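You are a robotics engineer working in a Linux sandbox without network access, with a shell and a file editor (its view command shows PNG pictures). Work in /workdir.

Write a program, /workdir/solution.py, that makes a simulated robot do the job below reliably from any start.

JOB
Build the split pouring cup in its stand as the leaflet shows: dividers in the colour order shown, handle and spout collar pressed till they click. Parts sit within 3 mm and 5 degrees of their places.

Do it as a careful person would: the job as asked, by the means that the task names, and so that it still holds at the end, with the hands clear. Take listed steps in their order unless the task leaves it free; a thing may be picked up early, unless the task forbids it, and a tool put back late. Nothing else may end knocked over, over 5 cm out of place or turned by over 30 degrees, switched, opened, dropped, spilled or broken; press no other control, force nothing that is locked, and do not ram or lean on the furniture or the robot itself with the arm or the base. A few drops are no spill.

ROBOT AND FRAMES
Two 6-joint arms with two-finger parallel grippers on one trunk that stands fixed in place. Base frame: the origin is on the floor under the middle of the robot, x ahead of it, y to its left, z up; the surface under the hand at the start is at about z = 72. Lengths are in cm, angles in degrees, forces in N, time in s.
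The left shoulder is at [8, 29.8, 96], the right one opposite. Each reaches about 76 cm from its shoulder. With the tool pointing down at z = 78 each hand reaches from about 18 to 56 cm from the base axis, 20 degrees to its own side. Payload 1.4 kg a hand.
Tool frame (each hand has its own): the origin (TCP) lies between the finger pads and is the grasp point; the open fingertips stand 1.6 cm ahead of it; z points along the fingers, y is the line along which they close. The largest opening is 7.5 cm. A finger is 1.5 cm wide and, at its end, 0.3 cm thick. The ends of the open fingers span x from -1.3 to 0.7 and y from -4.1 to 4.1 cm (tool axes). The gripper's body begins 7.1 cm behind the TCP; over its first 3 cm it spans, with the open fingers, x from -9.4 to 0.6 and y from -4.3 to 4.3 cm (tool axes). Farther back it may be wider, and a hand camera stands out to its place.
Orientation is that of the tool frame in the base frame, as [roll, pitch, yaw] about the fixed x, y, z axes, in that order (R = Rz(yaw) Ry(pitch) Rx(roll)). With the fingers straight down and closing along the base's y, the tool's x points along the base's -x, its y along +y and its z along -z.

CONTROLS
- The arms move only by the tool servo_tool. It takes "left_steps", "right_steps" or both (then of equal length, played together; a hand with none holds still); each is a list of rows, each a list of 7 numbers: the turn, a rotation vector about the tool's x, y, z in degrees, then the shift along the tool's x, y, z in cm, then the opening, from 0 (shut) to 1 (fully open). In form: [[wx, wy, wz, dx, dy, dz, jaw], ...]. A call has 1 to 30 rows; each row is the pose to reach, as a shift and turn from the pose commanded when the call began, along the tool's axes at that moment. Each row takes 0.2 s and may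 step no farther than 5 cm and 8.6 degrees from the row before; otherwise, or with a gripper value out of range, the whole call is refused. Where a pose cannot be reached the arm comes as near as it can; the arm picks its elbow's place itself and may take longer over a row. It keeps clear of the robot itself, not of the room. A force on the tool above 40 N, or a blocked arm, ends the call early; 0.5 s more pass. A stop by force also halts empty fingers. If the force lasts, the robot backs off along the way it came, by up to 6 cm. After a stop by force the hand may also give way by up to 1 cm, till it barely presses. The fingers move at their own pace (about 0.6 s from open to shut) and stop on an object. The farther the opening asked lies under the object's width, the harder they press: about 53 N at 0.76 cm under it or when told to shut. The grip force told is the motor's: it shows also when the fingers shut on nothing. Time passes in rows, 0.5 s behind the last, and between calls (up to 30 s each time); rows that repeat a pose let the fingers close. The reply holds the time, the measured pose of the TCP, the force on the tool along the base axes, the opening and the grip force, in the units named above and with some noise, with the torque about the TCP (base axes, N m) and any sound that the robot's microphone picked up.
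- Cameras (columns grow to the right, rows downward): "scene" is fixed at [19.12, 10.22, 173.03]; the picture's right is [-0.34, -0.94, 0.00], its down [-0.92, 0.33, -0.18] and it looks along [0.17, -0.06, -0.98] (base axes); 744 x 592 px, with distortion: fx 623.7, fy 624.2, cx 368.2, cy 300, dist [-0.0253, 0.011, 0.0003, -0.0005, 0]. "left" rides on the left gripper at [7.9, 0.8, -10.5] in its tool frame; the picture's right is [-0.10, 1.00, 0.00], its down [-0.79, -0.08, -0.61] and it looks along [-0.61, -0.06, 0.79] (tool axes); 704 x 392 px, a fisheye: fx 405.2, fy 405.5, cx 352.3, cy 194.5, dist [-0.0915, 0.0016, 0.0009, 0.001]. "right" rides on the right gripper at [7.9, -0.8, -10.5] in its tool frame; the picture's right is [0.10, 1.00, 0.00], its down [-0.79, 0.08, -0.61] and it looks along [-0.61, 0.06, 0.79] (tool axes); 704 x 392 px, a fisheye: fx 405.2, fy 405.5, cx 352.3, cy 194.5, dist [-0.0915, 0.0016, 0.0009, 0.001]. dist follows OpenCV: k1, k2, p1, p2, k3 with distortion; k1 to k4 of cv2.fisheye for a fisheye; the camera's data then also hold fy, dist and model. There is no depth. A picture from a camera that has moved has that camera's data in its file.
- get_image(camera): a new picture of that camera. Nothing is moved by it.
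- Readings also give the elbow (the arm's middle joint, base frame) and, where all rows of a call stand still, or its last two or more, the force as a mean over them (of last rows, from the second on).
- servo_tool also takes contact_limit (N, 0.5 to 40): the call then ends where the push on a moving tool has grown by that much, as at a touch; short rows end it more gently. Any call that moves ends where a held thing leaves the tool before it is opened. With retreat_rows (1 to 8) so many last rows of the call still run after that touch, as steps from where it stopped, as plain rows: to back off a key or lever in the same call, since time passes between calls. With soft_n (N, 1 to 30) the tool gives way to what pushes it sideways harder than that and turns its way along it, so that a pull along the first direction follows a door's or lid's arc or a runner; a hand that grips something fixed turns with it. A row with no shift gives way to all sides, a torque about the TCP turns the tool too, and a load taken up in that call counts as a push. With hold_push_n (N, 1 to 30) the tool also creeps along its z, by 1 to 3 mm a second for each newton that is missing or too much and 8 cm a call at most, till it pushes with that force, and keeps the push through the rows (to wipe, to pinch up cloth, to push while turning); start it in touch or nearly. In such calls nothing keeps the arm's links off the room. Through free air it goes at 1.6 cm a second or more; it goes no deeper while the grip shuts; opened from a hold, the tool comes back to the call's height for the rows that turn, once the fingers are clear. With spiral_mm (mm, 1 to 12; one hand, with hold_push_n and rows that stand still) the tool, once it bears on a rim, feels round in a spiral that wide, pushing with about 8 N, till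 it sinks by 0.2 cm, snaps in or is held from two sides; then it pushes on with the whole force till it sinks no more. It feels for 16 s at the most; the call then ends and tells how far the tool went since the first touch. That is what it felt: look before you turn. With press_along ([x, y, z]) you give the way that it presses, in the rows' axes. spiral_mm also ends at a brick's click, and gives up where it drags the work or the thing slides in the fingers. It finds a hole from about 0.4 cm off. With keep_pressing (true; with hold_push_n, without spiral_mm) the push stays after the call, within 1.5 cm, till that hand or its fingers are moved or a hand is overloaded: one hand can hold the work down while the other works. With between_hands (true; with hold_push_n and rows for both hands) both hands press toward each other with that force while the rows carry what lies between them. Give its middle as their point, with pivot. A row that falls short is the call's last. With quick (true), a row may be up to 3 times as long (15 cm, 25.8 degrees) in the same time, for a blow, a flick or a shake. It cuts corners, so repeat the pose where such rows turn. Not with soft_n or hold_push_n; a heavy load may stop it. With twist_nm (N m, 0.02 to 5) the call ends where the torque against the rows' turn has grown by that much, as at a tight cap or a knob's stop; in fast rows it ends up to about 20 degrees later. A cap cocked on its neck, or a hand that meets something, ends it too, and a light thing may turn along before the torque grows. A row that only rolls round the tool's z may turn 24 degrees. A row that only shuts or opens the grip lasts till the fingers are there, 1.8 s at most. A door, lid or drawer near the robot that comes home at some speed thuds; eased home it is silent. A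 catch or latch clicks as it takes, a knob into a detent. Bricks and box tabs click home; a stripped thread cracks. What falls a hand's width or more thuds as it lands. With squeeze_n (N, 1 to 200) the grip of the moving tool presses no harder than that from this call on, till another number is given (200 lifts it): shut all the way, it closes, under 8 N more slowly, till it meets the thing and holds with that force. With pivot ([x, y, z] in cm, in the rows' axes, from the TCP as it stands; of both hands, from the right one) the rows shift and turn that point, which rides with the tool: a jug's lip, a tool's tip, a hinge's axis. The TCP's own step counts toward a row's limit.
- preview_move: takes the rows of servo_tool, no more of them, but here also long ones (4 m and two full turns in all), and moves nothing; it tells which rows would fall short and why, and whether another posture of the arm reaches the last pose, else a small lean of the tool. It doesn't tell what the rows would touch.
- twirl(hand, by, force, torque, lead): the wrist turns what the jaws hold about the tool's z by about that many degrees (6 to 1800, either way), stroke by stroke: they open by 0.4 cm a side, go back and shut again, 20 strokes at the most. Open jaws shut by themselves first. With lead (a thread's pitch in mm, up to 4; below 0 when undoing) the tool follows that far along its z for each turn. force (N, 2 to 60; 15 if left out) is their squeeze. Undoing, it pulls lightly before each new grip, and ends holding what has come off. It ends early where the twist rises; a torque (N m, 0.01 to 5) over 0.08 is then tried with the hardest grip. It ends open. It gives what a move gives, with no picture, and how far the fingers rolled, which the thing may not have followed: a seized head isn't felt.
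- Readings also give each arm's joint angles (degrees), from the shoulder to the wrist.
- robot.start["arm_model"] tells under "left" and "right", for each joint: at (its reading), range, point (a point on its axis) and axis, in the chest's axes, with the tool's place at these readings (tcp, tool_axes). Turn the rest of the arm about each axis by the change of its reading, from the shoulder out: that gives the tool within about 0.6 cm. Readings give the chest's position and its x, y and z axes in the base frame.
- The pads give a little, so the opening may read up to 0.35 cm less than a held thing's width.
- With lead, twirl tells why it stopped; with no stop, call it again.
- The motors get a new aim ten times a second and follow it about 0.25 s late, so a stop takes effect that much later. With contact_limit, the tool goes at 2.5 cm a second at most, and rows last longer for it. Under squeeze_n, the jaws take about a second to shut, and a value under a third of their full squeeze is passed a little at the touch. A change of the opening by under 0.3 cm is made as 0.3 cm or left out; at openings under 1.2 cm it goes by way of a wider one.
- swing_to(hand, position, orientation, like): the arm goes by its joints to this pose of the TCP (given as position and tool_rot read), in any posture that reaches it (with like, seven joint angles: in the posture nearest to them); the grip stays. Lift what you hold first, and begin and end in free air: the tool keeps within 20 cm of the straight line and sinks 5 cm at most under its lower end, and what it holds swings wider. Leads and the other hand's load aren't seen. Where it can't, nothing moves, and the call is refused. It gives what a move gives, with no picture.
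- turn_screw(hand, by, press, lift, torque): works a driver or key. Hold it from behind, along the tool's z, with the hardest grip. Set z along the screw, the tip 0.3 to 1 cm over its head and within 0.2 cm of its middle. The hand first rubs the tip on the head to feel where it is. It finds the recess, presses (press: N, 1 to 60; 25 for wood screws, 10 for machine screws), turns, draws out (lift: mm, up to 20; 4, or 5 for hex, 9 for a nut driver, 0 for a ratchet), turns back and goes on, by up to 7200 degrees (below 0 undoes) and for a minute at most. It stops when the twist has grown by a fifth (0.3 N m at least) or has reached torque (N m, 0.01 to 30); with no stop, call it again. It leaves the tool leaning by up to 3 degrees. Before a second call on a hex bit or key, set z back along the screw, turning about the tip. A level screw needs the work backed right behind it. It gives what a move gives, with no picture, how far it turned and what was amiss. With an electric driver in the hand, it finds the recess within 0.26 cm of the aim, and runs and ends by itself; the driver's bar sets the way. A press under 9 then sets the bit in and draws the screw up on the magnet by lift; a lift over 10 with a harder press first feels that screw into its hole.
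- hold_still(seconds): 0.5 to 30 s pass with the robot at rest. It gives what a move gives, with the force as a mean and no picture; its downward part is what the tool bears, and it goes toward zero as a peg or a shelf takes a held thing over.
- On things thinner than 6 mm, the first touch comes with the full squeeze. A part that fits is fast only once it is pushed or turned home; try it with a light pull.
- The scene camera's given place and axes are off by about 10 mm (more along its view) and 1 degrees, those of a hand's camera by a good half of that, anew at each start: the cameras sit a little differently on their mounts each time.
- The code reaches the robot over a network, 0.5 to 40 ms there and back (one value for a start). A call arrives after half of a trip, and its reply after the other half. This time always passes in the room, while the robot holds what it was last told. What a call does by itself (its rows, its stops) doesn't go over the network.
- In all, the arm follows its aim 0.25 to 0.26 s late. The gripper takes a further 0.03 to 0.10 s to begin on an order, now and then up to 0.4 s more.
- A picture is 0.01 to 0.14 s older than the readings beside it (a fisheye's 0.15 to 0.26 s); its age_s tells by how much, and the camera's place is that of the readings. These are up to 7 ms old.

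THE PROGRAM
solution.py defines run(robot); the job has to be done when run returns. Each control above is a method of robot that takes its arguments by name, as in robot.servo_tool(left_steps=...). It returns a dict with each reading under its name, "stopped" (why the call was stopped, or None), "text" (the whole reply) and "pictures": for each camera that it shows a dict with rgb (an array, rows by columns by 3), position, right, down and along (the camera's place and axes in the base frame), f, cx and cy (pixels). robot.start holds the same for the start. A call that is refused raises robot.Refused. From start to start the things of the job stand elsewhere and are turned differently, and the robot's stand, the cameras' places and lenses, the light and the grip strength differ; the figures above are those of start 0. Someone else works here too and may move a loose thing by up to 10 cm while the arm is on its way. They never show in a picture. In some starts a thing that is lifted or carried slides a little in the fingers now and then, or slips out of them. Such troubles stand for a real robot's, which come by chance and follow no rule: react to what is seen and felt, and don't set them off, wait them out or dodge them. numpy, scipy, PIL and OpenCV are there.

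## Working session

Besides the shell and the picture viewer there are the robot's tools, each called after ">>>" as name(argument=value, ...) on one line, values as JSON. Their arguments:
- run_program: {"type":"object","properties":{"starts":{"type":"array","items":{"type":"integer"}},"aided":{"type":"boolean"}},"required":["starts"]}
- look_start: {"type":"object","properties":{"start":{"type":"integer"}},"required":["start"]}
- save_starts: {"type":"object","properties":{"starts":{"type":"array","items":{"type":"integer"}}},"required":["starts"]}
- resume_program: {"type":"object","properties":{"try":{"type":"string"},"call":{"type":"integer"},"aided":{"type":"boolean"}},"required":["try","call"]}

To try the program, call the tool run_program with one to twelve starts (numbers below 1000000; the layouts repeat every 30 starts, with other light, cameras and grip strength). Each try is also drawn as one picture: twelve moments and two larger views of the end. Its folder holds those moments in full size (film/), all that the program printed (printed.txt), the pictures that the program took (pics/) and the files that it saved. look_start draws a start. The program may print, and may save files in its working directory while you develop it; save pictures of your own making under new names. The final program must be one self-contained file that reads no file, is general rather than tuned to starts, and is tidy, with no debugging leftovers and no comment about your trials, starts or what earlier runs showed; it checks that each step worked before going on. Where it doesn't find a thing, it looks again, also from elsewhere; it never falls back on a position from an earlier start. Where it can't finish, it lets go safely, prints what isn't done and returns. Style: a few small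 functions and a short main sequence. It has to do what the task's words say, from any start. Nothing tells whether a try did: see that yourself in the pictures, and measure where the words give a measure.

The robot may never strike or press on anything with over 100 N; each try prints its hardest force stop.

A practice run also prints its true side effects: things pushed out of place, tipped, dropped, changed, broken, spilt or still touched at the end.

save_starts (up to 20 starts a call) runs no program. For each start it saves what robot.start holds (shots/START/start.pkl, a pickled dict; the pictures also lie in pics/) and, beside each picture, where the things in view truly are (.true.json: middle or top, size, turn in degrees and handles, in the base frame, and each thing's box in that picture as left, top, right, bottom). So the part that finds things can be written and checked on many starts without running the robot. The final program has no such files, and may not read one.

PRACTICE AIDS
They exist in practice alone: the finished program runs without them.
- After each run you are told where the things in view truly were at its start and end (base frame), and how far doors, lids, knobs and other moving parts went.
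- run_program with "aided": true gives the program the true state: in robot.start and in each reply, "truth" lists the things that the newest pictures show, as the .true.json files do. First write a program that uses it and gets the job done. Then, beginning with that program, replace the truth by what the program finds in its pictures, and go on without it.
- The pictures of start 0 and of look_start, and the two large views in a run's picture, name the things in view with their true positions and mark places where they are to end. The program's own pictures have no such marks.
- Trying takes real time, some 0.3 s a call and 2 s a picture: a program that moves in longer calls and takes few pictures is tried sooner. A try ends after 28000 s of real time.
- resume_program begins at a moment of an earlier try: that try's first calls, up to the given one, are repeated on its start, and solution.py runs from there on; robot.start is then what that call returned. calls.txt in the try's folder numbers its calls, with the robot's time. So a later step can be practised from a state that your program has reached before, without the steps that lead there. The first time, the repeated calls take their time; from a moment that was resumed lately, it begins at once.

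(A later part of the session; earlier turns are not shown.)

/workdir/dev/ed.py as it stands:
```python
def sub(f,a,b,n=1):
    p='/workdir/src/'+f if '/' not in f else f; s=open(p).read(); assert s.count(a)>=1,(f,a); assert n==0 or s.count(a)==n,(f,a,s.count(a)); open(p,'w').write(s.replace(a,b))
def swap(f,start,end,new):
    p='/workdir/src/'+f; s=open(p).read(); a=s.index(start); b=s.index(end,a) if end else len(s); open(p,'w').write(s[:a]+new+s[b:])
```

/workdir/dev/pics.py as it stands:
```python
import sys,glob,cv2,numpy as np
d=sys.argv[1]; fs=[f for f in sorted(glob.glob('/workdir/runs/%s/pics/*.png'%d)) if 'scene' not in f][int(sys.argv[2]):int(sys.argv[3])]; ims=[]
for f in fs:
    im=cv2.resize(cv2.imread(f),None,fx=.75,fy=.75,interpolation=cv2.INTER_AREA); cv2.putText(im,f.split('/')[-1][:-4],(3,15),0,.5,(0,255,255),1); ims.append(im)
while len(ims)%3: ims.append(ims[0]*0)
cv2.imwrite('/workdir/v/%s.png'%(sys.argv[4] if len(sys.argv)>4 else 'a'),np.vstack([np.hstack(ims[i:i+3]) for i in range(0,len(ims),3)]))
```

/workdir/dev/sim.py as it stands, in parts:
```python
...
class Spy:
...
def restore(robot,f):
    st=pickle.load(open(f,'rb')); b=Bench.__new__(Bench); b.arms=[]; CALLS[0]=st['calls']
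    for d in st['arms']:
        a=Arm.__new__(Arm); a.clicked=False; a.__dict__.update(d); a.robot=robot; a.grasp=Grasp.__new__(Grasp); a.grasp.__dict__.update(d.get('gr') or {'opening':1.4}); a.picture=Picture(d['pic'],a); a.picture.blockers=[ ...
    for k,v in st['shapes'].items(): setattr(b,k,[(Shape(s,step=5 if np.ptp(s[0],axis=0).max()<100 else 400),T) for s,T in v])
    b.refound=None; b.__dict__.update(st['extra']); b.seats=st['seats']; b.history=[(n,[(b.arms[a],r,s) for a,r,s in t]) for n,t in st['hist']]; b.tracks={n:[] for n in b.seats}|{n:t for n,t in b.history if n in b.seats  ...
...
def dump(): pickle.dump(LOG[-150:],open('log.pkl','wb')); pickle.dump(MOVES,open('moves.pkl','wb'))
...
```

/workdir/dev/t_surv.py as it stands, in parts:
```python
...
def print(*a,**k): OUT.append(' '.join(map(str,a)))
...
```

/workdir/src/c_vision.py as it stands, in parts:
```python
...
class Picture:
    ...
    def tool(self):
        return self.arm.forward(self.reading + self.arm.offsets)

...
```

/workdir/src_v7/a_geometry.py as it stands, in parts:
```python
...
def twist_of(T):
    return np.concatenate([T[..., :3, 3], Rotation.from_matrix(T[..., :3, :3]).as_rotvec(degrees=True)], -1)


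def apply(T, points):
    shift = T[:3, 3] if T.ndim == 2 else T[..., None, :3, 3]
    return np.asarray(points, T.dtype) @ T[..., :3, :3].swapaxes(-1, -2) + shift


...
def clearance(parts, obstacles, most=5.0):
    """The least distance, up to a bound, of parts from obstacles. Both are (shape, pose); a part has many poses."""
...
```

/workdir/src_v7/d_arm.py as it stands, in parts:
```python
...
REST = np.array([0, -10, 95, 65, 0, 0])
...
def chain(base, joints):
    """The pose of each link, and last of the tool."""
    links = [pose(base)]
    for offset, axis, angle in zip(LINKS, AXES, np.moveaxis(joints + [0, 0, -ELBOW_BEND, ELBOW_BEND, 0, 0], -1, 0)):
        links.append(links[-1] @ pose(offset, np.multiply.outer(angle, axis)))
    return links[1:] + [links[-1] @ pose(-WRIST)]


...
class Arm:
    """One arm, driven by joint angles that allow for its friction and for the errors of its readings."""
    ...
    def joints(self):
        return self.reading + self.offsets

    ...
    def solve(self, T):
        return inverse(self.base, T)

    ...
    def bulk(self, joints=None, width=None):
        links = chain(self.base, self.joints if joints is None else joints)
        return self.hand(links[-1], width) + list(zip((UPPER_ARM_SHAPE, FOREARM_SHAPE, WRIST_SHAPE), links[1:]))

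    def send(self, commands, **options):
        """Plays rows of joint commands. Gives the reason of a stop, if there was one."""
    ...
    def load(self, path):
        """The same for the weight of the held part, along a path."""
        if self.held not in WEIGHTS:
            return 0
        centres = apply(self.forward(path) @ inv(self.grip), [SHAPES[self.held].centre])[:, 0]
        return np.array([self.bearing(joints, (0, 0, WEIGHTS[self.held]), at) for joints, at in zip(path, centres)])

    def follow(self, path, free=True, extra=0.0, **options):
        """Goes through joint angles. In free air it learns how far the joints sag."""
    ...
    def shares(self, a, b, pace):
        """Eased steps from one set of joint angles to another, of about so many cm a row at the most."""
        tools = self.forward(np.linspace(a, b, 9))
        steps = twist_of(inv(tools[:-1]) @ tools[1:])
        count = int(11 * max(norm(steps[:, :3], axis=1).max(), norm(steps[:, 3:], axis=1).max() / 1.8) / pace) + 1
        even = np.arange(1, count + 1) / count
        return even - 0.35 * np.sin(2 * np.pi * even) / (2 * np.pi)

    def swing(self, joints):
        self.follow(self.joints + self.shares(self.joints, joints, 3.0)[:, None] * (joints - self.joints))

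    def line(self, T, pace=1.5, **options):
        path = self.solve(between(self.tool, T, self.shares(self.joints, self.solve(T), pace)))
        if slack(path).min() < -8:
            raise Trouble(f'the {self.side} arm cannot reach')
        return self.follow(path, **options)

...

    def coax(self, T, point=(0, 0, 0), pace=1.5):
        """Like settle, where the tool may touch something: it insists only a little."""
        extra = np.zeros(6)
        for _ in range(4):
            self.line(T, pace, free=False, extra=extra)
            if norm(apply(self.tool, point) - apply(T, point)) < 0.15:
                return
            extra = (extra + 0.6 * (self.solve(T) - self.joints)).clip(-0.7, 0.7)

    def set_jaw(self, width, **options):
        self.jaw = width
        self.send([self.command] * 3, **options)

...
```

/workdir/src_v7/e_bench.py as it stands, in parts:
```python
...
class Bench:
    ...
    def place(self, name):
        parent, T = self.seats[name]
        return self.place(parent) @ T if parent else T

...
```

```bash
cd /workdir; export OMP_NUM_THREADS=1; ls runs/053_start161 | grep -v "^f[0-9]" | tr '\n' ' '; cat > /tmp/d.py <<'E'
import os; os.chdir('/tmp')
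exec(open('/workdir/dev/sim.py').read())
P=builtins.print
b=restore(None,'/workdir/runs/053_start161/ck613_trouble.pkl')
M=pickle.load(open('/workdir/runs/053_start161/moves.pkl','rb'))
for m in M:
    if 609<=m['call']<=616: P(m['call']+1,m['side'],m['before'],m['goal'],m['after'])
a,o=b.arms; P(a.joints,o.joints,o.tool[:3,3])
names=['hand','fing','held','upper','fore','wrist']
for i,pt in enumerate(a.bulk(a.joints[None])):
    P(names[i],[(n,round(float(clearance([pt],[(SHAPES[n],b.place(n))],9.)[0]),1)) for n in ('stand','body','holder','leaflet','handle')],[round(float(clearance([pt],[f],9.)[0]),1) for f in b.furniture],[round(float(clearance([pt],[f],9.)[0]),1) for f in o.bulk()])
for n in ('stand','holder','leaflet'): P(n,twist_of(b.place(n)))
E
python /tmp/d.py; grep -n "" runs/053_start161/calls.txt | sed -n 610,616p | cut -c1-250; python dev/pics.py 053_start161 -22 -13 a
```

```text
calls.txt ck101_blue_picked.pkl ck149_yellow.pkl ck166_yellow_picked.pkl ck18_body.pkl ck226_purple.pkl ck244_purple_picked.pkl ck305_teal.pkl ck322_teal_picked.pkl ck411_red.pkl ck429_red_picked.pkl ck43_body_picked.pkl ck475_handle.pkl ck492_handle_picked.pkl ck564_collar.pkl ck585_trouble.pkl ck613_trouble.pkl ck650_trouble.pkl ck705_collar_picked.pkl ck84_blue.pkl film film.png log.pkl log.txt moves.pkl pics printed.txt solution.py trace.txt 611 left [ -5.77  68.26  49.42   9.75 -27.2  -21.72] [-21.45  69.59  38.97  11.3    7.98  -3.74] [-21.51  68.93  39.54  11.38   8.01  -3.43]
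612 left [-21.51  68.93  39.54  11.38   8.01  -3.43] [-32.46  77.1   26.57  45.26  43.9   58.54] [-31.66  78.88  29.41  45.36  41.7   54.23]
614 left [-31.66  78.88  29.41  45.36  41.7   54.23] [-31.66  77.78  27.09  48.78  41.7   54.23] [-31.71  76.99  30.77  50.14  41.63  54.23]
615 right [  7.52  35.93 108.05   3.84  20.34 -47.52] [ 4.23 52.74 73.62 17.77 21.47 18.67] [ 4.23 53.44 73.15 18.51 21.91 18.77]
617 left [-31.71  76.99  30.77  50.14  41.63  54.23] [-27.86  64.39  54.02  20.63  35.56  25.11] [-27.7   63.16  54.83  19.99  35.53  24.97]
[-30.26  79.3   29.93  50.85  41.39  51.55] [  7.65  35.25 108.96   5.57  22.13 -49.52] [ 49.15 -14.76  81.16]
hand [('stand', 4.9), ('body', 3.4), ('holder', 1.5), ('leaflet', 9.0), ('handle', 1.4)] [4.4, 9.0, 9.0] [7.3, 7.7, 9.0, 9.0, 9.0]
fing [('stand', 6.3), ('body', 5.1), ('holder', 4.8), ('leaflet', 9.0), ('handle', 2.6)] [3.1, 9.0, 9.0] [9.0, 9.0, 9.0, 9.0, 9.0]
held [('stand', 6.5), ('body', 8.0), ('holder', 2.6), ('leaflet', 9.0), ('handle', 8.4)] [0.5, 9.0, 9.0] [9.0, 9.0, 9.0, 9.0, 9.0]
upper [('stand', 9.0), ('body', 9.0), ('holder', 9.0), ('leaflet', 9.0), ('handle', 9.0)] [9.0, 3.9, 9.0] [9.0, 9.0, 9.0, 9.0, 9.0]
fore [('stand', 9.0), ('body', 9.0), ('holder', 9.0), ('leaflet', 9.0), ('handle', 9.0)] [9.0, 9.0, 9.0] [9.0, 9.0, 9.0, 9.0, 9.0]
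wrist [('stand', 9.0), ('body', 7.4), ('holder', 9.0), ('leaflet', 9.0), ('handle', 7.6)] [9.0, 9.0, 9.0] [9.0, 9.0, 9.0, 9.0, 9.0]
stand [  62.53   -7.19   72.26   -0.     -0.   -134.88]
holder [  41.33   -1.95   72.27   -0.     -0.   -124.41]
leaflet [  77.06  -11.71   72.18   -0.     -0.   -134.91]
610:610 1231.9 s get_image
611:611 1235.2 s servo_tool
612:612 1239.1 s servo_tool
613:613 1239.8 s servo_tool
614:614 1242.2 s servo_tool
615:615 1247.5 s servo_tool
616:616 1247.6 s get_image
```

View /workdir/v/a.png

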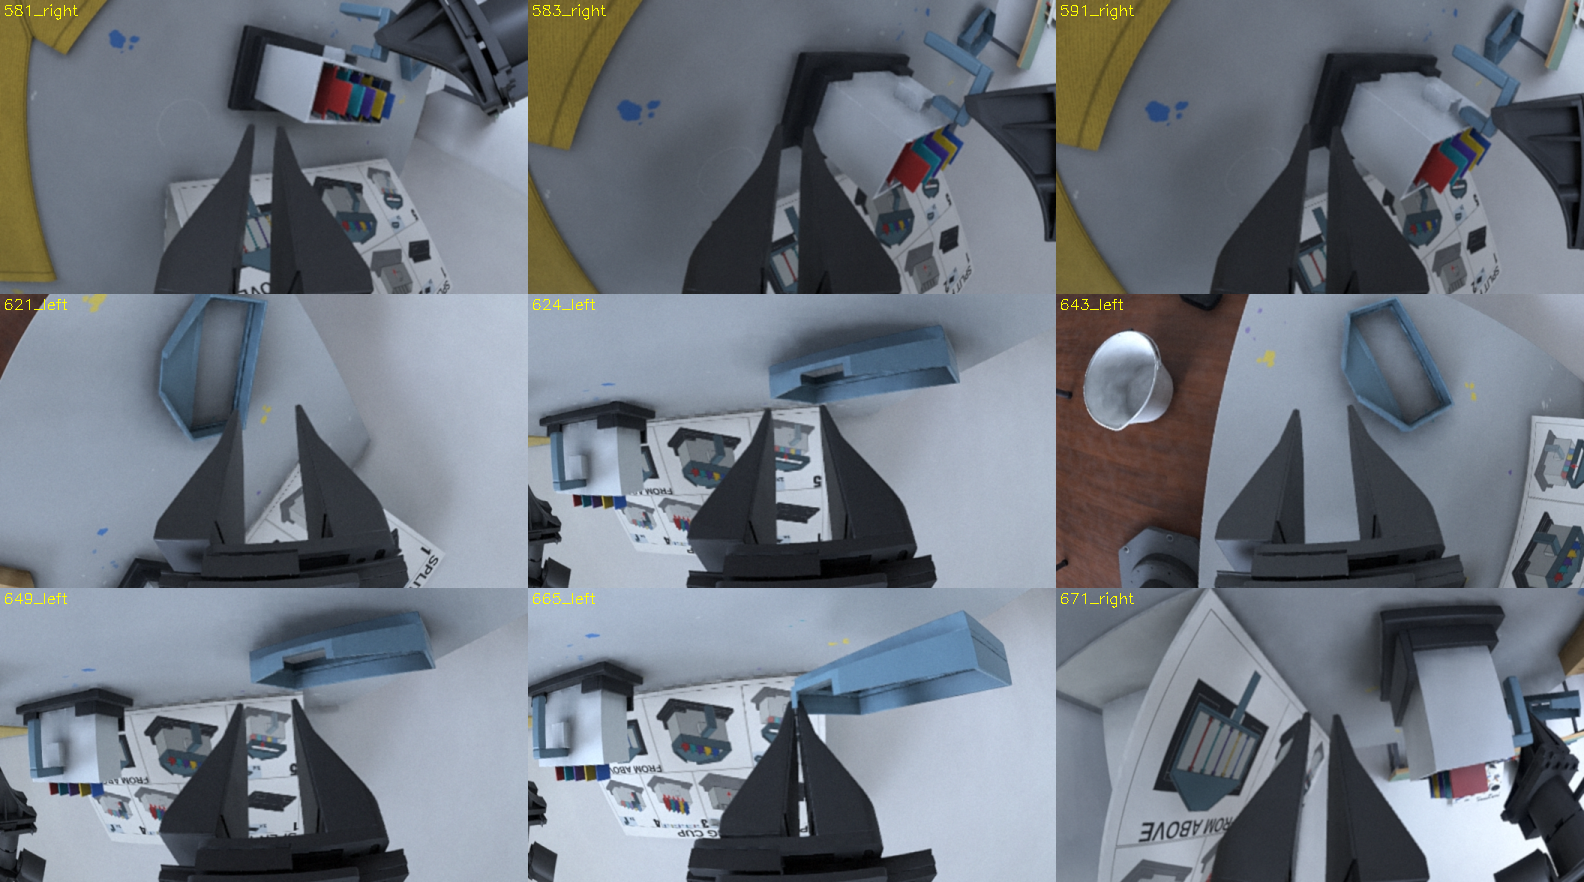

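```bash
cd /workdir; cat > dev/x_ramp.py <<'E'
exec(open('/workdir/dev/sim.py').read())
import re
def run(robot):
    arm=Arm(Spy(robot),"left"); arm.swing(REST); arm.set_jaw(1.); REC=[]
    for q in ([15,52,45,10,-10,20],[15,38,70,5,-10,20]):
        q=np.array(q,float); arm.swing(q)
        for name,d in (('elbow',[0,0,1,0,0,0]),('radial',[0,.5,-1,.5,0,0]),('shoulder',[0,1,0,0,0,0])):
            for t in np.r_[np.arange(1,17),np.arange(15,-17,-1),np.arange(-15,1)]*.2:
                arm.send([q+t*np.array(d)]*2); REC.append((q[2],name,t,arm.command-q,arm.reading-q,arm.text))
    pickle.dump(REC,open('rec.pkl','wb'))
E
echo "exec(open('/workdir/dev/x_ramp.py').read())" > solution.py
```

```text
(no output)
```

>>> run_program(starts=[161])

```text
start 161: the program ran to its end; ended at 364 s after 388 calls; force stops 0; side effects: none; picture: runs/055_start161/film.png
truly, at the start (base frame, cm): split cup body middle [74.2, 0.7, 76.2], turned -61.0 degrees; blue divider middle [46.9, 2.6, 77.5], turned -126.0 degrees; yellow divider middle [42.7, -3.2, 77.5], turned -126.0 degrees; purple divider middle [40.6, -6.1, 77.5], turned -126.0 degrees; teal divider middle [49.1, 5.5, 77.5], turned -126.0 degrees; red divider middle [44.8, -0.3, 77.5], turned -126.0 degrees; cup handle middle [37.9, -10.0, 78.1], turned -126.0 degrees; spout collar middle [75.9, 19.7, 73.4], turned 82.0 degrees; divider holder middle [43.3, -2.4, 76.1], turned -126.0 degrees; yellow painting t-shirt middle [32.8, -40.6, 72.2], its own corners (two of the hem, then the upper outer ends) [[37.4, -68.7, 72.2], [60.9, -45.2, 72.2], [42.5, -14.6, 72.3], [6.8, -50.3, 72.3]], the middle of its top edge [18.5, -26.2, 72.2], 100% lying open
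truly, at the end (base frame, cm): split cup body middle [74.2, 0.7, 76.2], turned -61.0 degrees; blue divider middle [46.9, 2.6, 77.5], turned -126.0 degrees; yellow divider middle [42.7, -3.2, 77.5], turned -126.0 degrees; purple divider middle [40.6, -6.1, 77.5], turned -126.0 degrees; teal divider middle [49.1, 5.5, 77.5], turned -126.0 degrees; red divider middle [44.8, -0.3, 77.5], turned -126.0 degrees; cup handle middle [37.9, -10.0, 78.1], turned -126.0 degrees; spout collar middle [75.9, 19.7, 73.4], turned 82.0 degrees; divider holder middle [43.3, -2.4, 76.1], turned -126.0 degrees; yellow painting t-shirt middle [32.8, -40.6, 72.2], its own corners (two of the hem, then the upper outer ends) [[37.4, -68.7, 72.2], [60.9, -45.2, 72.2], [42.5, -14.6, 72.3], [6.8, -50.3, 72.3]], the middle of its top edge [18.5, -26.2, 72.2], 100% lying open
```

```bash
cd /workdir; cat > /tmp/e.py <<'E'
import pickle,numpy as np,cv2
R=pickle.load(open('/workdir/runs/055_start161/rec.pkl','rb')); print(R[20][5])
im=np.full((900,1800,3),255,np.uint8)
for i,q in enumerate((45,70)):
    for j,n in enumerate(('elbow','radial','shoulder')):
        r=[x for x in R if x[0]==q and x[1]==n]; c=np.array([x[3] for x in r]); a=np.array([x[4] for x in r])
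        cv2.putText(im,'%d %s'%(q,n),(j*600+10,i*450+20),0,.6,(0,0,0),1)
        for y in range(-4,5): cv2.line(im,(j*600,int(i*450+225-y*50)),(j*600+590,int(i*450+225-y*50)),(225,225,225),1)
        for k,col in ((1,(255,0,0)),(2,(0,0,255)),(3,(0,160,0))):
            for v,th in ((c,1),(a,2)):
                cv2.polylines(im,[np.int32(np.c_[j*600+np.arange(len(v))*9+5,i*450+225-v[:,k]*50])],False,col,th,cv2.LINE_AA)
cv2.imwrite('/workdir/v/a.png',im)
E
python /tmp/e.py; cat /tmp/s0.txt /tmp/s1.txt
```

```text
t: 30.9
left_position: [73.51, 43.45, 101.98]
left_tool_rot: [-132.0, 59.5, -123.6]
left_contact_force: [1.3, -0.1, 0.2]
left_ft_torque: [0.02, 0.04, 0.0]
left_width: 1.02
left_grip_force: 0.1
left_joint angles: [-14.9, 52.4, 0.0, 47.2, 10.6, 79.9, 19.9]
left_elbow: [28.1, 35.9, 112.12]
right_position: [28.78, -16.81, 102.07]
right_tool_rot: [179.4, 0.0, -179.9]
right_contact_force: [-0.2, 0.0, -0.2]
right_ft_torque: [0.07, 0.01, -0.02]
right_width: 7.49
right_grip_force: 0.2
right_joint angles: [25.6, 6.9, 0.0, 88.0, 84.8, 89.5, 25.5]
right_elbow: [10.71, -27.8, 122.19]
left joints allow a turn about the tool's z of: [140.0, -90.0]
chest position: [0.01, 0.0, 96.01]
chest axes: [[1.0, 0.0, 0.0], [0.0, 1.0, 0.0], [0.0, 0.0, 1.0]]
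046_start120 | hold 2 (2, 340) | leaf 2 (2, 516) | coll 2 (2, 515) | body 2 (2, 112) | stan 2 (2, 627) | extra | 0 | ok
046_start124 | hold 5 (2, 207) | leaf 2 (2, 607) | coll 2 (2, 278) | body 2 (2, 75) | stan 3 (2, 306) | extra | 0 | ok
046_start127 | hold 2 (2, 237) | leaf 2 (2, 505) | coll 2 (2, 566) | body 2 (2, 99) | stan 2 (2, 414) | extra | 0 | ok
046_start134 | hold 2 (2, 218) | leaf 2 (2, 398) | coll 2 (2, 408) | body 2 (2, 143) | stan 2 (2, 415) | extra | 0 | ok
047_start136 | hold 5 (2, 234) | leaf 4 (2, 530) | coll 2 (2, 303) | body 2 (2, 73) | stan 2 (2, 453) | extra | 0 | ok
046_start122 | hold 2 (2, 259) | leaf 2 (2, 250) | coll 2 (2, 366) | body 3 (2, 84) | stan 2 (2, 418) | extra | 0 | ok
046_start126 | hold 2 (2, 344) | leaf 3 (2, 489) | coll 2 (2, 337) | body 2 (2, 92) | stan 2 (2, 352) | extra | 0 | ok
046_start133 | hold 2 (2, 318) | leaf 3 (2, 467) | coll 2 (2, 457) | body 2 (2, 111) | stan 2 (2, 474) | extra | 0 | ok
046_start135 | hold 5 (2, 165) | leaf 2 (2, 546) | coll 2 (2, 573) | body 2 (2, 62) | stan 3 (2, 505) | extra | 0 | ok
```

View /workdir/v/a.png

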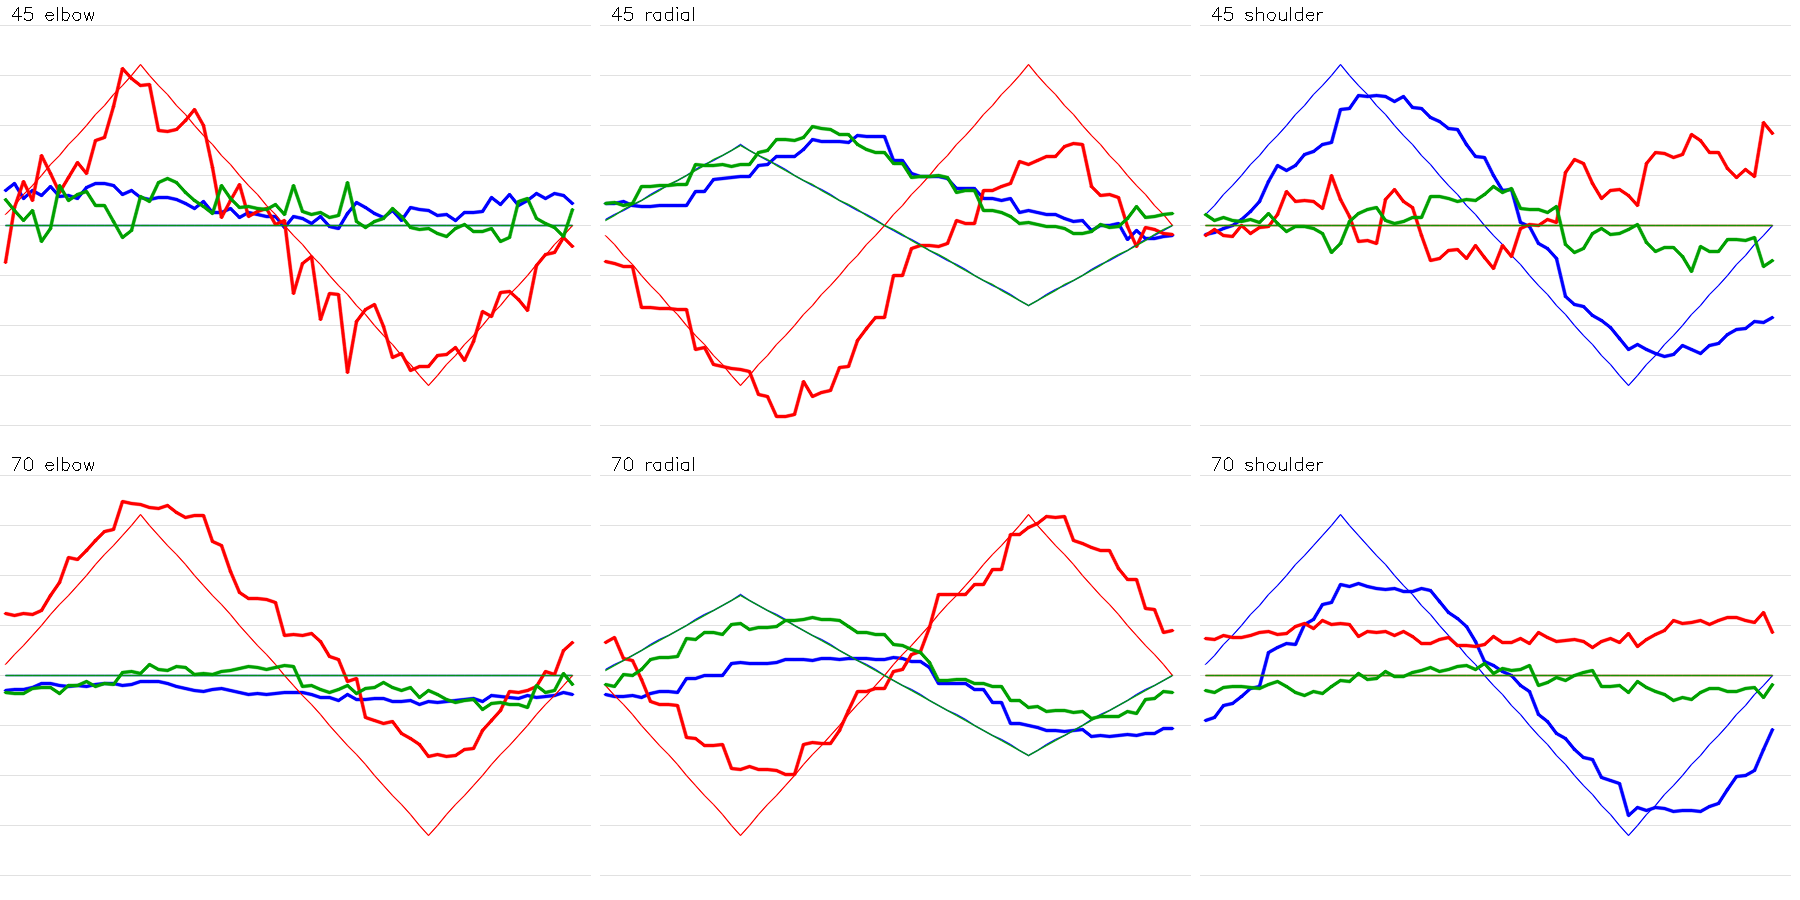

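```bash
cd /workdir; cat > dev/x_ramp.py <<'E'
exec(open('/workdir/dev/sim.py').read())
def run(robot):
    arm=Arm(Spy(robot),"left"); arm.swing(REST); arm.set_jaw(1.); REC=[]
    q=np.array([15,52,45,10,-10,20.]); arm.swing(q); tri=np.r_[np.arange(1,11),np.arange(9,-11,-1),np.arange(-9,1)]
    for name,d,rows in (('still',[0,0,0,0,0,0],lambda a,b:[b]*2),('roll',[0,0,0,0,0,1],lambda a,b:[b]*2),('heading',[.2,0,0,0,0,0],lambda a,b:[b]*2),
                        ('pitch',[0,0,0,.3,0,0],lambda a,b:[b]*2),('elbow1',[0,0,.2,0,0,0],lambda a,b:[b]),('elbow8',[0,0,.2,0,0,0],lambda a,b:[b]*8),
                        ('elbow fine',[0,0,.2,0,0,0],lambda a,b:np.linspace(a,b,9)[1:]),('elbow tiny',[0,0,.04,0,0,0],lambda a,b:[b]*2),('elbow big',[0,0,1,0,0,0],lambda a,b:[b]*2)):
        for t in tri:
            arm.send(rows(arm.command,q+t*np.array(d))); REC.append((q[2],name,t,arm.command-q,arm.reading-q,arm.text))
    pickle.dump(REC,open('rec.pkl','wb'))
E
cat > /tmp/e.py <<'E'
import pickle,numpy as np,cv2,sys
R=pickle.load(open('/workdir/runs/%s/rec.pkl'%sys.argv[1],'rb')); N=list(dict.fromkeys(x[1] for x in R))
im=np.full((900,1500,3),255,np.uint8)
for m,n in enumerate(N):
        i,j=divmod(m,3); r=[x for x in R if x[1]==n]; c=np.array([x[3] for x in r]); a=np.array([x[4] for x in r])
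        cv2.putText(im,n,(j*500+10,i*300+20),0,.6,(0,0,0),1)
        for y in range(-2,3): cv2.line(im,(j*500,int(i*300+150-y*55)),(j*500+490,int(i*300+150-y*55)),(215,215,215) if y else (0,0,0),1)
        for k,col in ((1,(255,0,0)),(2,(0,0,255)),(3,(0,160,0))):
            cv2.polylines(im,[np.int32(np.c_[j*500+np.arange(len(a))*480/len(a)+5,i*300+150-(a-c)[:,k]*55])],False,col,2,cv2.LINE_AA)
cv2.imwrite('/workdir/v/a.png',im)
E
```

```text
(no output)
```

>>> run_program(starts=[161])

```text
start 161: the program ran to its end; ended at 429 s after 363 calls; force stops 0; side effects: none; picture: runs/056_start161/film.png
truly, at the start (base frame, cm): split cup body middle [74.2, 0.7, 76.2], turned -61.0 degrees; blue divider middle [46.9, 2.6, 77.5], turned -126.0 degrees; yellow divider middle [42.7, -3.2, 77.5], turned -126.0 degrees; purple divider middle [40.6, -6.1, 77.5], turned -126.0 degrees; teal divider middle [49.1, 5.5, 77.5], turned -126.0 degrees; red divider middle [44.8, -0.3, 77.5], turned -126.0 degrees; cup handle middle [37.9, -10.0, 78.1], turned -126.0 degrees; spout collar middle [75.9, 19.7, 73.4], turned 82.0 degrees; divider holder middle [43.3, -2.4, 76.1], turned -126.0 degrees; yellow painting t-shirt middle [32.8, -40.6, 72.2], its own corners (two of the hem, then the upper outer ends) [[37.4, -68.7, 72.2], [60.9, -45.2, 72.2], [42.5, -14.6, 72.3], [6.8, -50.3, 72.3]], the middle of its top edge [18.5, -26.2, 72.2], 100% lying open
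truly, at the end (base frame, cm): split cup body middle [74.2, 0.7, 76.2], turned -61.0 degrees; blue divider middle [46.9, 2.6, 77.5], turned -126.0 degrees; yellow divider middle [42.7, -3.2, 77.5], turned -126.0 degrees; purple divider middle [40.6, -6.1, 77.5], turned -126.0 degrees; teal divider middle [49.1, 5.5, 77.5], turned -126.0 degrees; red divider middle [44.8, -0.3, 77.5], turned -126.0 degrees; cup handle middle [37.9, -10.0, 78.1], turned -126.0 degrees; spout collar middle [75.9, 19.7, 73.4], turned 82.0 degrees; divider holder middle [43.3, -2.4, 76.1], turned -126.0 degrees; yellow painting t-shirt middle [32.8, -40.6, 72.2], its own corners (two of the hem, then the upper outer ends) [[37.4, -68.7, 72.2], [60.9, -45.2, 72.2], [42.5, -14.6, 72.3], [6.8, -50.3, 72.3]], the middle of its top edge [18.5, -26.2, 72.2], 100% lying open
```

```bash
cd /workdir; python /tmp/e.py 056_start161
```

```text
(no output)
```

View /workdir/v/a.png

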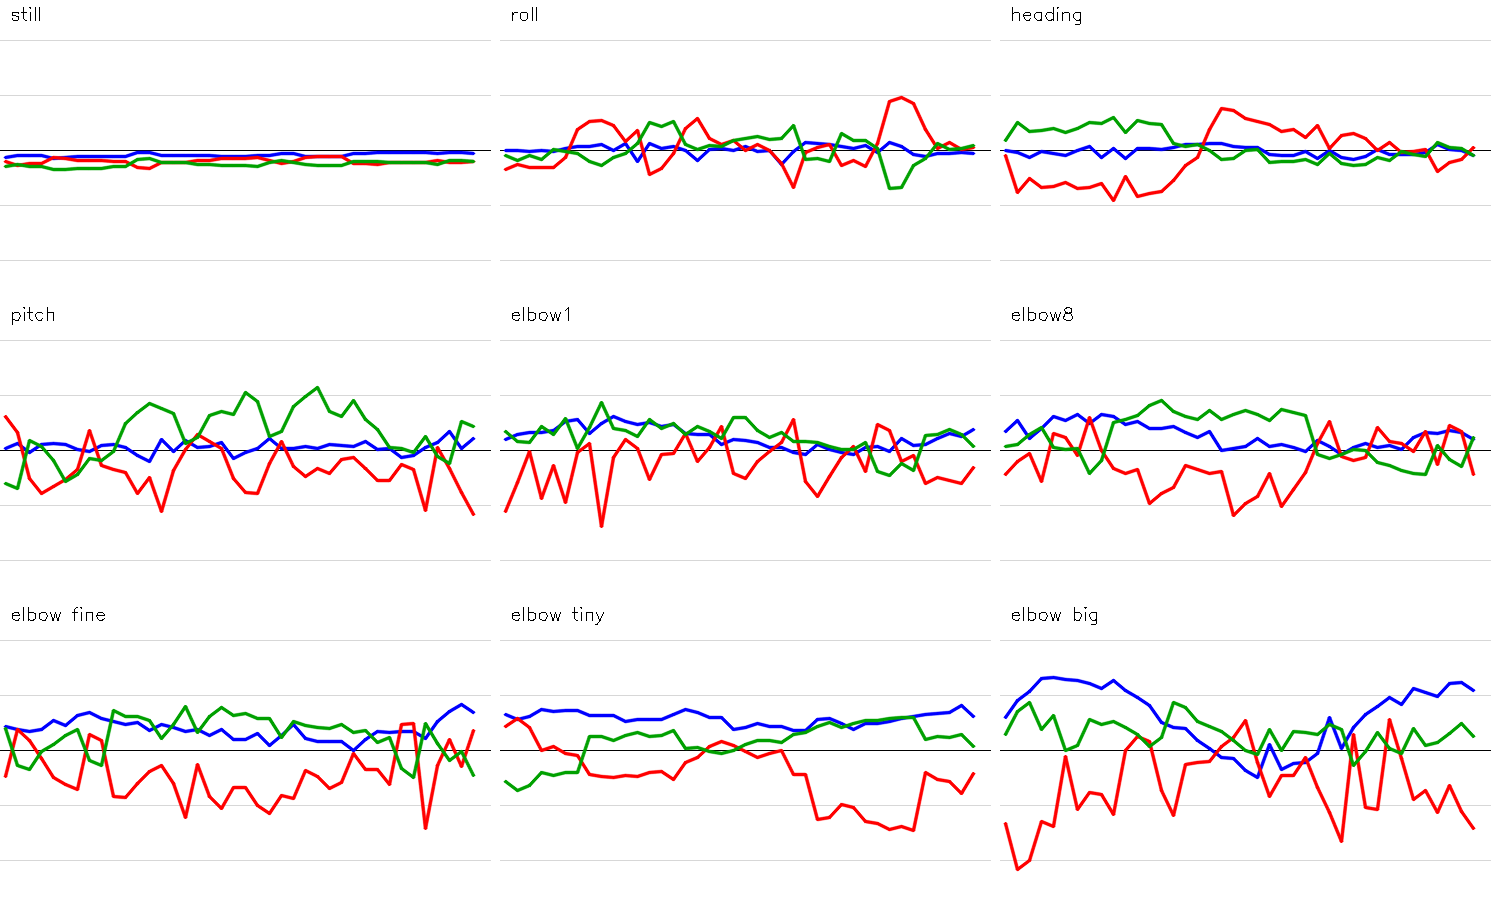

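```bash
cd /workdir; export OMP_NUM_THREADS=1; cat > /tmp/f.py <<'E'
exec(open('/workdir/dev/env.py').read())
q=np.array([15,52,45,10,-10,20.]); base=np.array([6,30,96])
for run in ('055_start161','056_start161'):
    R=[x for x in pickle.load(open('/workdir/runs/%s/rec.pkl'%run,'rb')) if x[0]==45 and x[1]!='still']
    c=np.array([x[3] for x in R])+q; a=np.array([x[4] for x in R])+q; T=chain(base,c)[-1]
    res=(a-c)[:,2]-(a-c)[:,3]; res=res-np.convolve(res,np.ones(9)/9,'same')
    V=np.c_[T[:,:3,3],Rotation.from_matrix(T[:,:3,:3]).as_euler('xyz',degrees=True)]
    print(run,res.std(),len(res))
    for k,n in enumerate('x y z roll pitch yaw'.split()):
        P=np.geomspace(.04,2,4000); S=abs(np.exp(2j*np.pi*V[:,k]/P[:,None])@res)/np.sqrt((res**2).sum())
        top=np.argsort(-S)[:1]; print('  ',n,P[top].round(4).tolist(),S[top],[round(float(abs(np.exp(2j*np.pi*V[:,k]/p)@res)/np.sqrt((res**2).sum())),1) for p in (.05,.1,.2,.25,.5,1)])
    Q=Rotation.from_matrix(T[:,:3,:3]).as_quat()
    for k in range(4): print('   quat',[round(float(abs(np.exp(2j*np.pi*Q[:,k]/p)@res)/np.sqrt((res**2).sum())),1) for p in (.001,.01)])
E
python /tmp/f.py
```

```text
055_start161 0.5258915044018554 192
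   x [0.1631] [2.62] [0.1, 1.0, 0.2, 0.8, 0.4, 0.2]
   y [0.0437] [2.62] [0.8, 1.2, 0.6, 0.3, 0.2, 0.3]
   z [0.0421] [2.44] [0.4, 1.3, 0.3, 0.7, 0.8, 2.0]
   roll [0.1506] [2.34] [0.4, 0.8, 0.3, 0.5, 0.2, 0.1]
   pitch [0.895] [2.31] [0.5, 0.4, 0.1, 0.5, 0.8, 1.2]
   yaw [0.1326] [1.99] [0.6, 1.2, 1.2, 1.0, 0.3, 0.5]
   quat [0.5, 0.3]
   quat [0.1, 1.1]
   quat [0.3, 0.2]
   quat [0.2, 1.1]
056_start161 0.5436356651296317 320
   x [0.1307] [2.3] [0.3, 0.4, 1.9, 1.7, 0.8, 0.4]
   y [0.0904] [2.2] [1.6, 0.9, 0.5, 0.6, 0.4, 0.5]
   z [0.4259] [2.51] [1.3, 1.1, 1.5, 0.2, 0.9, 1.0]
   roll [0.16] [2.8] [0.6, 0.9, 1.1, 1.8, 1.8, 0.4]
   pitch [0.182] [2.73] [1.2, 0.9, 0.6, 1.1, 0.0, 1.8]
   yaw [0.1194] [2.7] [0.9, 0.8, 1.2, 0.9, 0.6, 1.3]
   quat [1.2, 0.2]
   quat [0.9, 1.2]
   quat [1.7, 0.4]
   quat [1.3, 1.9]
```

```bash
cd /workdir; export OMP_NUM_THREADS=1; cat > /tmp/c.py <<'E'
exec(open('/workdir/dev/env.py').read())
R=[]
for d in glob.glob('/workdir/runs/053_*'):
    try: M=pickle.load(open(d+'/moves.pkl','rb'))
    except Exception: continue
    for m in M:
        if (m['held'] is None or m['free']) and m['held']!='body':
            if abs(m['cmd']-m['after']).max()<1e-9: continue
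            w=m['goal']-m['before']
            R.append(np.r_[m['after'],w,m['after']-m['goal'],m['cmd']-m['goal']-m['sag'],m['free'],abs(w).max()])
R=np.array(R); print(len(R))
for j in range(6):
  print('joint',j)
  for lo,hi in ((25,52),(52,65),(65,150)):
    out=[]
    for a,b in ((0.02,.15),(.15,.35),(.35,.7),(.7,1.5),(1.5,4),(4,200)):
        k=(R[:,2]>=lo)&(R[:,2]<hi)&(abs(R[:,6+j])>=a)&(abs(R[:,6+j])<b)&((R[:,24]>0)|(a>1)); r=R[k]; s=np.sign(r[:,6+j]); e=r[:,12+j]*s
        out.append('%3d c%.2f e%+.2f s%.2f'%(len(r),(r[:,18+j]*s).mean(),e.mean(),e.std()) if len(r)>3 else ' '*22)
    print('  ',lo,' | '.join(out))
E
python /tmp/c.py; cat /tmp/s0.txt /tmp/s1.txt | tail -n +6 | cut -c1-170
```

```text
2525
joint 0
   25 165 c0.07 e-0.01 s0.06 |  16 c0.15 e-0.05 s0.07 |   6 c0.20 e-0.07 s0.09 |  10 c0.23 e+0.01 s0.04 |  19 c0.25 e+0.02 s0.07 |  61 c0.24 e-0.02 s0.14
   52 235 c0.08 e-0.02 s0.06 |  40 c0.15 e-0.05 s0.06 |  20 c0.20 e-0.03 s0.07 |   7 c0.23 e-0.05 s0.11 |  26 c0.25 e-0.02 s0.08 |  54 c0.26 e-0.01 s0.08
   65  92 c0.08 e-0.02 s0.06 |  26 c0.16 e-0.04 s0.07 |  33 c0.20 e+0.00 s0.11 |  86 c0.23 e-0.00 s0.11 | 146 c0.24 e+0.00 s0.12 | 482 c0.26 e+0.02 s0.15
joint 1
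   25  78 c0.45 e+0.05 s0.23 |  90 c0.66 e-0.06 s0.23 |  25 c0.75 e-0.09 s0.25 |  19 c0.80 e-0.02 s0.55 |  47 c0.86 e-0.02 s0.38 |  91 c0.86 e+0.10 s0.40
   52 136 c0.45 e-0.05 s0.09 | 106 c0.65 e-0.12 s0.14 |  47 c0.75 e-0.04 s0.27 |  34 c0.81 e-0.03 s0.28 |  88 c0.84 e-0.13 s0.22 |  79 c0.87 e-0.06 s0.30
   65  50 c0.47 e-0.01 s0.10 |  56 c0.68 e-0.04 s0.20 |  43 c0.76 e+0.08 s0.25 |  46 c0.81 e+0.11 s0.25 | 314 c0.84 e+0.16 s0.23 | 624 c0.87 e+0.22 s0.29
joint 2
   25  39 c0.16 e+0.08 s0.34 |  57 c0.32 e+0.15 s0.51 |  60 c0.43 e+0.05 s0.56 |  40 c0.50 e+0.19 s0.56 |  32 c0.58 e+0.04 s0.54 | 131 c0.57 e+0.11 s0.72
   52  64 c0.16 e-0.01 s0.24 |  83 c0.32 e+0.03 s0.37 |  81 c0.43 e+0.04 s0.40 |  58 c0.50 e-0.03 s0.45 |  80 c0.56 e+0.07 s0.46 | 120 c0.60 e+0.06 s0.51
   65  40 c0.17 e+0.03 s0.21 |  49 c0.32 e-0.01 s0.25 |  48 c0.43 e-0.02 s0.34 |  43 c0.52 e+0.08 s0.32 | 171 c0.56 e+0.09 s0.28 | 644 c0.61 e+0.13 s0.32
joint 3
   25  57 c0.08 e+0.03 s0.36 |  68 c0.20 e+0.03 s0.31 |  54 c0.31 e+0.02 s0.42 |  32 c0.40 e+0.11 s0.39 |  38 c0.55 e-0.00 s0.53 |  98 c0.60 e+0.20 s0.51
   52  77 c0.08 e-0.01 s0.24 |  97 c0.20 e+0.01 s0.27 |  71 c0.30 e+0.03 s0.29 |  34 c0.41 e-0.08 s0.37 |  65 c0.55 e-0.00 s0.43 | 111 c0.61 e+0.16 s0.43
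   65  34 c0.06 e-0.03 s0.20 |  51 c0.21 e-0.01 s0.21 |  35 c0.30 e+0.05 s0.30 |  38 c0.41 e+0.03 s0.44 | 189 c0.52 e+0.08 s0.35 | 636 c0.63 e+0.14 s0.34
joint 4
   25 156 c0.13 e-0.03 s0.08 |  53 c0.25 e-0.04 s0.13 |   9 c0.36 e-0.02 s0.17 |  12 c0.40 e-0.01 s0.20 |  22 c0.44 e+0.08 s0.14 |  54 c0.42 e-0.04 s0.36
   52 228 c0.13 e-0.02 s0.07 |  56 c0.25 e-0.07 s0.12 |  19 c0.34 e-0.02 s0.11 |  14 c0.40 e-0.00 s0.13 |  16 c0.44 e-0.02 s0.18 |  55 c0.47 e-0.07 s0.18
   65  89 c0.15 e-0.03 s0.09 |  46 c0.26 e-0.01 s0.15 |  61 c0.34 e+0.08 s0.22 |  61 c0.40 e+0.04 s0.21 | 112 c0.44 e+0.03 s0.21 | 494 c0.46 e-0.01 s0.21
joint 5
   25 153 c0.09 e-0.04 s0.06 |  27 c0.20 e-0.06 s0.10 |   7 c0.29 e-0.08 s0.18 |   7 c0.35 e+0.14 s0.17 |  16 c0.39 e+0.07 s0.12 |  69 c0.34 e-0.07 s0.55
   52 230 c0.10 e-0.04 s0.06 |  53 c0.21 e-0.06 s0.13 |  25 c0.29 e-0.02 s0.14 |  11 c0.34 e-0.01 s0.18 |  11 c0.39 e+0.09 s0.20 |  66 c0.42 e-0.02 s0.21
   65  87 c0.10 e-0.02 s0.09 |  59 c0.22 e-0.05 s0.14 |  53 c0.29 e+0.02 s0.13 |  42 c0.34 e+0.05 s0.15 |  87 c0.38 e+0.05 s0.22 | 546 c0.42 e+0.01 s0.21
047_start138 | hold 3 (2, 184) | leaf 2 (2, 582) | coll 2 (2, 254) | body 2 (2, 109) | stan 3 (2, 328) | extra | 0 | ok
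047_start140 | hold 2 (2, 308) | leaf 2 (2, 404) | coll 2 (2, 401) | body 2 (2, 83) | stan 2 (2, 426) | extra | 0 | ok
047_start143 | hold 2 (2, 294) | leaf 2 (2, 787) | coll 2 (2, 205) | body 2 (2, 100) | stan 2 (2, 355) | extra | 0 | ok
047_start147 | hold 5 (2, 321) | leaf 2 (2, 526) | coll 2 (2, 458) | body 2 (2, 68) | stan 3 (2, 320) | extra | 0 | ok
053_start138 | hold 3 (2, 198) | leaf 2 (2, 423) | coll 2 (2, 310) | body 2 (2, 134) | stan 3 (2, 385) | extra | 0 | ok
053_start143 | hold 2 (2, 326) | leaf 2 (2, 627) | coll 2 (2, 338) | body 4 (2, 122) | stan 2 (2, 455) | extra | 0 | ok
046_start122 | hold 2 (2, 259) | leaf 2 (2, 250) | coll 2 (2, 366) | body 3 (2, 84) | stan 2 (2, 418) | extra | 0 | ok
046_start126 | hold 2 (2, 344) | leaf 3 (2, 489) | coll 2 (2, 337) | body 2 (2, 92) | stan 2 (2, 352) | extra | 0 | ok
046_start133 | hold 2 (2, 318) | leaf 3 (2, 467) | coll 2 (2, 457) | body 2 (2, 111) | stan 2 (2, 474) | extra | 0 | ok
046_start135 | hold 5 (2, 165) | leaf 2 (2, 546) | coll 2 (2, 573) | body 2 (2, 62) | stan 3 (2, 505) | extra | 0 | ok
047_start137 | hold 3 (2, 307) | leaf 2 (2, 559) | coll 2 (2, 419) | body 3 (2, 98) | stan 2 (2, 309) | extra | 0 | ok
047_start139 | hold 4 (2, 291) | leaf 2 (2, 373) | coll 3 (2, 370) | body 2 (2, 84) | stan 3 (2, 402) | extra | 0 | ok
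047_start141 | hold 3 (2, 193) | leaf 7 (4, 296) | coll 2 (2, 215) | body 2 (2, 74) | stan 3 (2, 492) | extra | 2 | ok
047_start144 | hold 4 (2, 139) | leaf 2 (2, 713) | coll 2 (2, 269) | body 2 (2, 73) | stan 3 (2, 413) | extra | 0 | ok
047_start149 | hold 2 (2, 234) | leaf 2 (2, 462) | coll 2 (2, 406) | body 2 (2, 46) | stan 2 (2, 381) | extra | 0 | ok
053_start141 | hold 3 (2, 315) | leaf 5 (2, 354) | coll 2 (2, 292) | body 2 (2, 46) | stan 3 (2, 327) | extra | 0 | ok
053_start147 | hold 5 (2, 187) | leaf 2 (2, 253) | coll 2 (2, 407) | body 2 (2, 78) | stan 3 (2, 471) | extra | 0 | ok
```

```bash
cd /workdir; python - <<'E'
exec(open('dev/ed.py').read())
swap('d_arm.py','    def coax(','    def set_jaw','''    def coax(self, T, point=(0, 0, 0), pace=1.5):
        """Like settle, where the tool may touch something: it insists a little on joints that keep falling short."""
        extra, short = np.zeros(6), np.zeros(6)
        for attempt in range(6):
            self.line(T, pace, free=False, extra=extra)
            if norm(apply(self.tool, point) - apply(T, point)) < 0.15 + 0.04 * attempt:
                return
            before, short = short, self.solve(T) - self.joints
            extra = (extra + 0.6 * np.median([before, short, np.zeros(6)], axis=0)).clip(-0.7, 0.7)

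''')
E
cat > dev/x_ramp.py <<'E'
exec(open('/workdir/dev/sim.py').read())
P=builtins.print
def run(robot):
    robot=Spy(robot); arm=Arm(robot,"left"); o=Arm(robot,'right'); o.swing(REST); arm.swing(REST); arm.set_jaw(1.)
    def mv(q):
        q=np.array(q,float); s=arm.follow(arm.joints+arm.shares(arm.joints,q,3.)[:,None]*(q-arm.joints),free=False)
        P(q,arm.joints-q,arm.tool[:3,3],s, [l for l in arm.text.split('\n') if 'contact_force' in l][0])
    for up in (25,12,0):
        if up==0: o.swing(np.array([7.5,15,108,3.8,20.3,-47.5])); o.swing(np.array([7.5,35.9,108,3.8,20.3,-47.5]))
        mv([-21.5,69-max(up,12),39.5,11.4,8,-3.4]); mv([-32.46,77.1-up,26.57,45.26,43.9,58.54]); mv([-32.46,75-up,26.57,48,43.9,58.54])
    robot.get_image(camera='scene')
    mv([-21.5,50,39.5,11.4,8,-3.4]); mv([10,50,39.5,11.4,8,-3.4])
    for e in (30,26,22,19,22,26,22,19,16,26): mv([10,50+(40-e)/2,e,11.4+(40-e)/2,8,-3.4])
E
sed -n 1,6p runs/053_start161/printed.txt | cut -c1-200; python - <<'E'
import pickle; s=pickle.load(open('/workdir/shots/161/start.pkl' if 0 else '/workdir/shots/0/start.pkl','rb'))
for j in s['arm_model']['left']['joints'] if 'joints' in s['arm_model']['left'] else [s['arm_model']['left']]: print(j)
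E
```

```text
TROUBLE the fingers did not get the collar
TROUBLE the left arm was held up
TROUBLE the fingers did not get the collar
total 2478 s, 758 calls
{'at': [4.61, 22.93, 0.0, 85.61, 71.13, 90.3, 4.07], 'range': [[-148.0, 173.0], [-88.0, 118.0], [0.0, 0.0], [2.0, 175.0], [-88.0, 88.0], [2.0, 178.0], [-118.0, 118.0]], 'point': [[6.0, 30.0, -4.09], [7.99, 29.84, 0.0], [7.99, 29.84, 0.0], [18.25, 29.01, 24.31], [43.3, 26.99, 22.21], [47.28, 26.67, 14.84], [43.37, 27.0, 11.28]], 'axis': [[0.0, 0.0, -1.0], [0.0804, 0.9968, 0.0], [0.0, 0.0, 0.0], [0.0804, 0.9968, 0.0], [0.0804, 0.9968, 0.0], [0.9967, -0.0804, 0.0058], [-0.0062, -0.0048, 1.0]], 'slides': [False, False, False, False, False, False, False], 'tcp': [39.05, 27.11, -1.84], 'tool_axes': [[-0.9999, 0.0094, -0.0062], [0.0094, 0.9999, 0.0048], [0.0062, 0.0048, -1.0]]}
```

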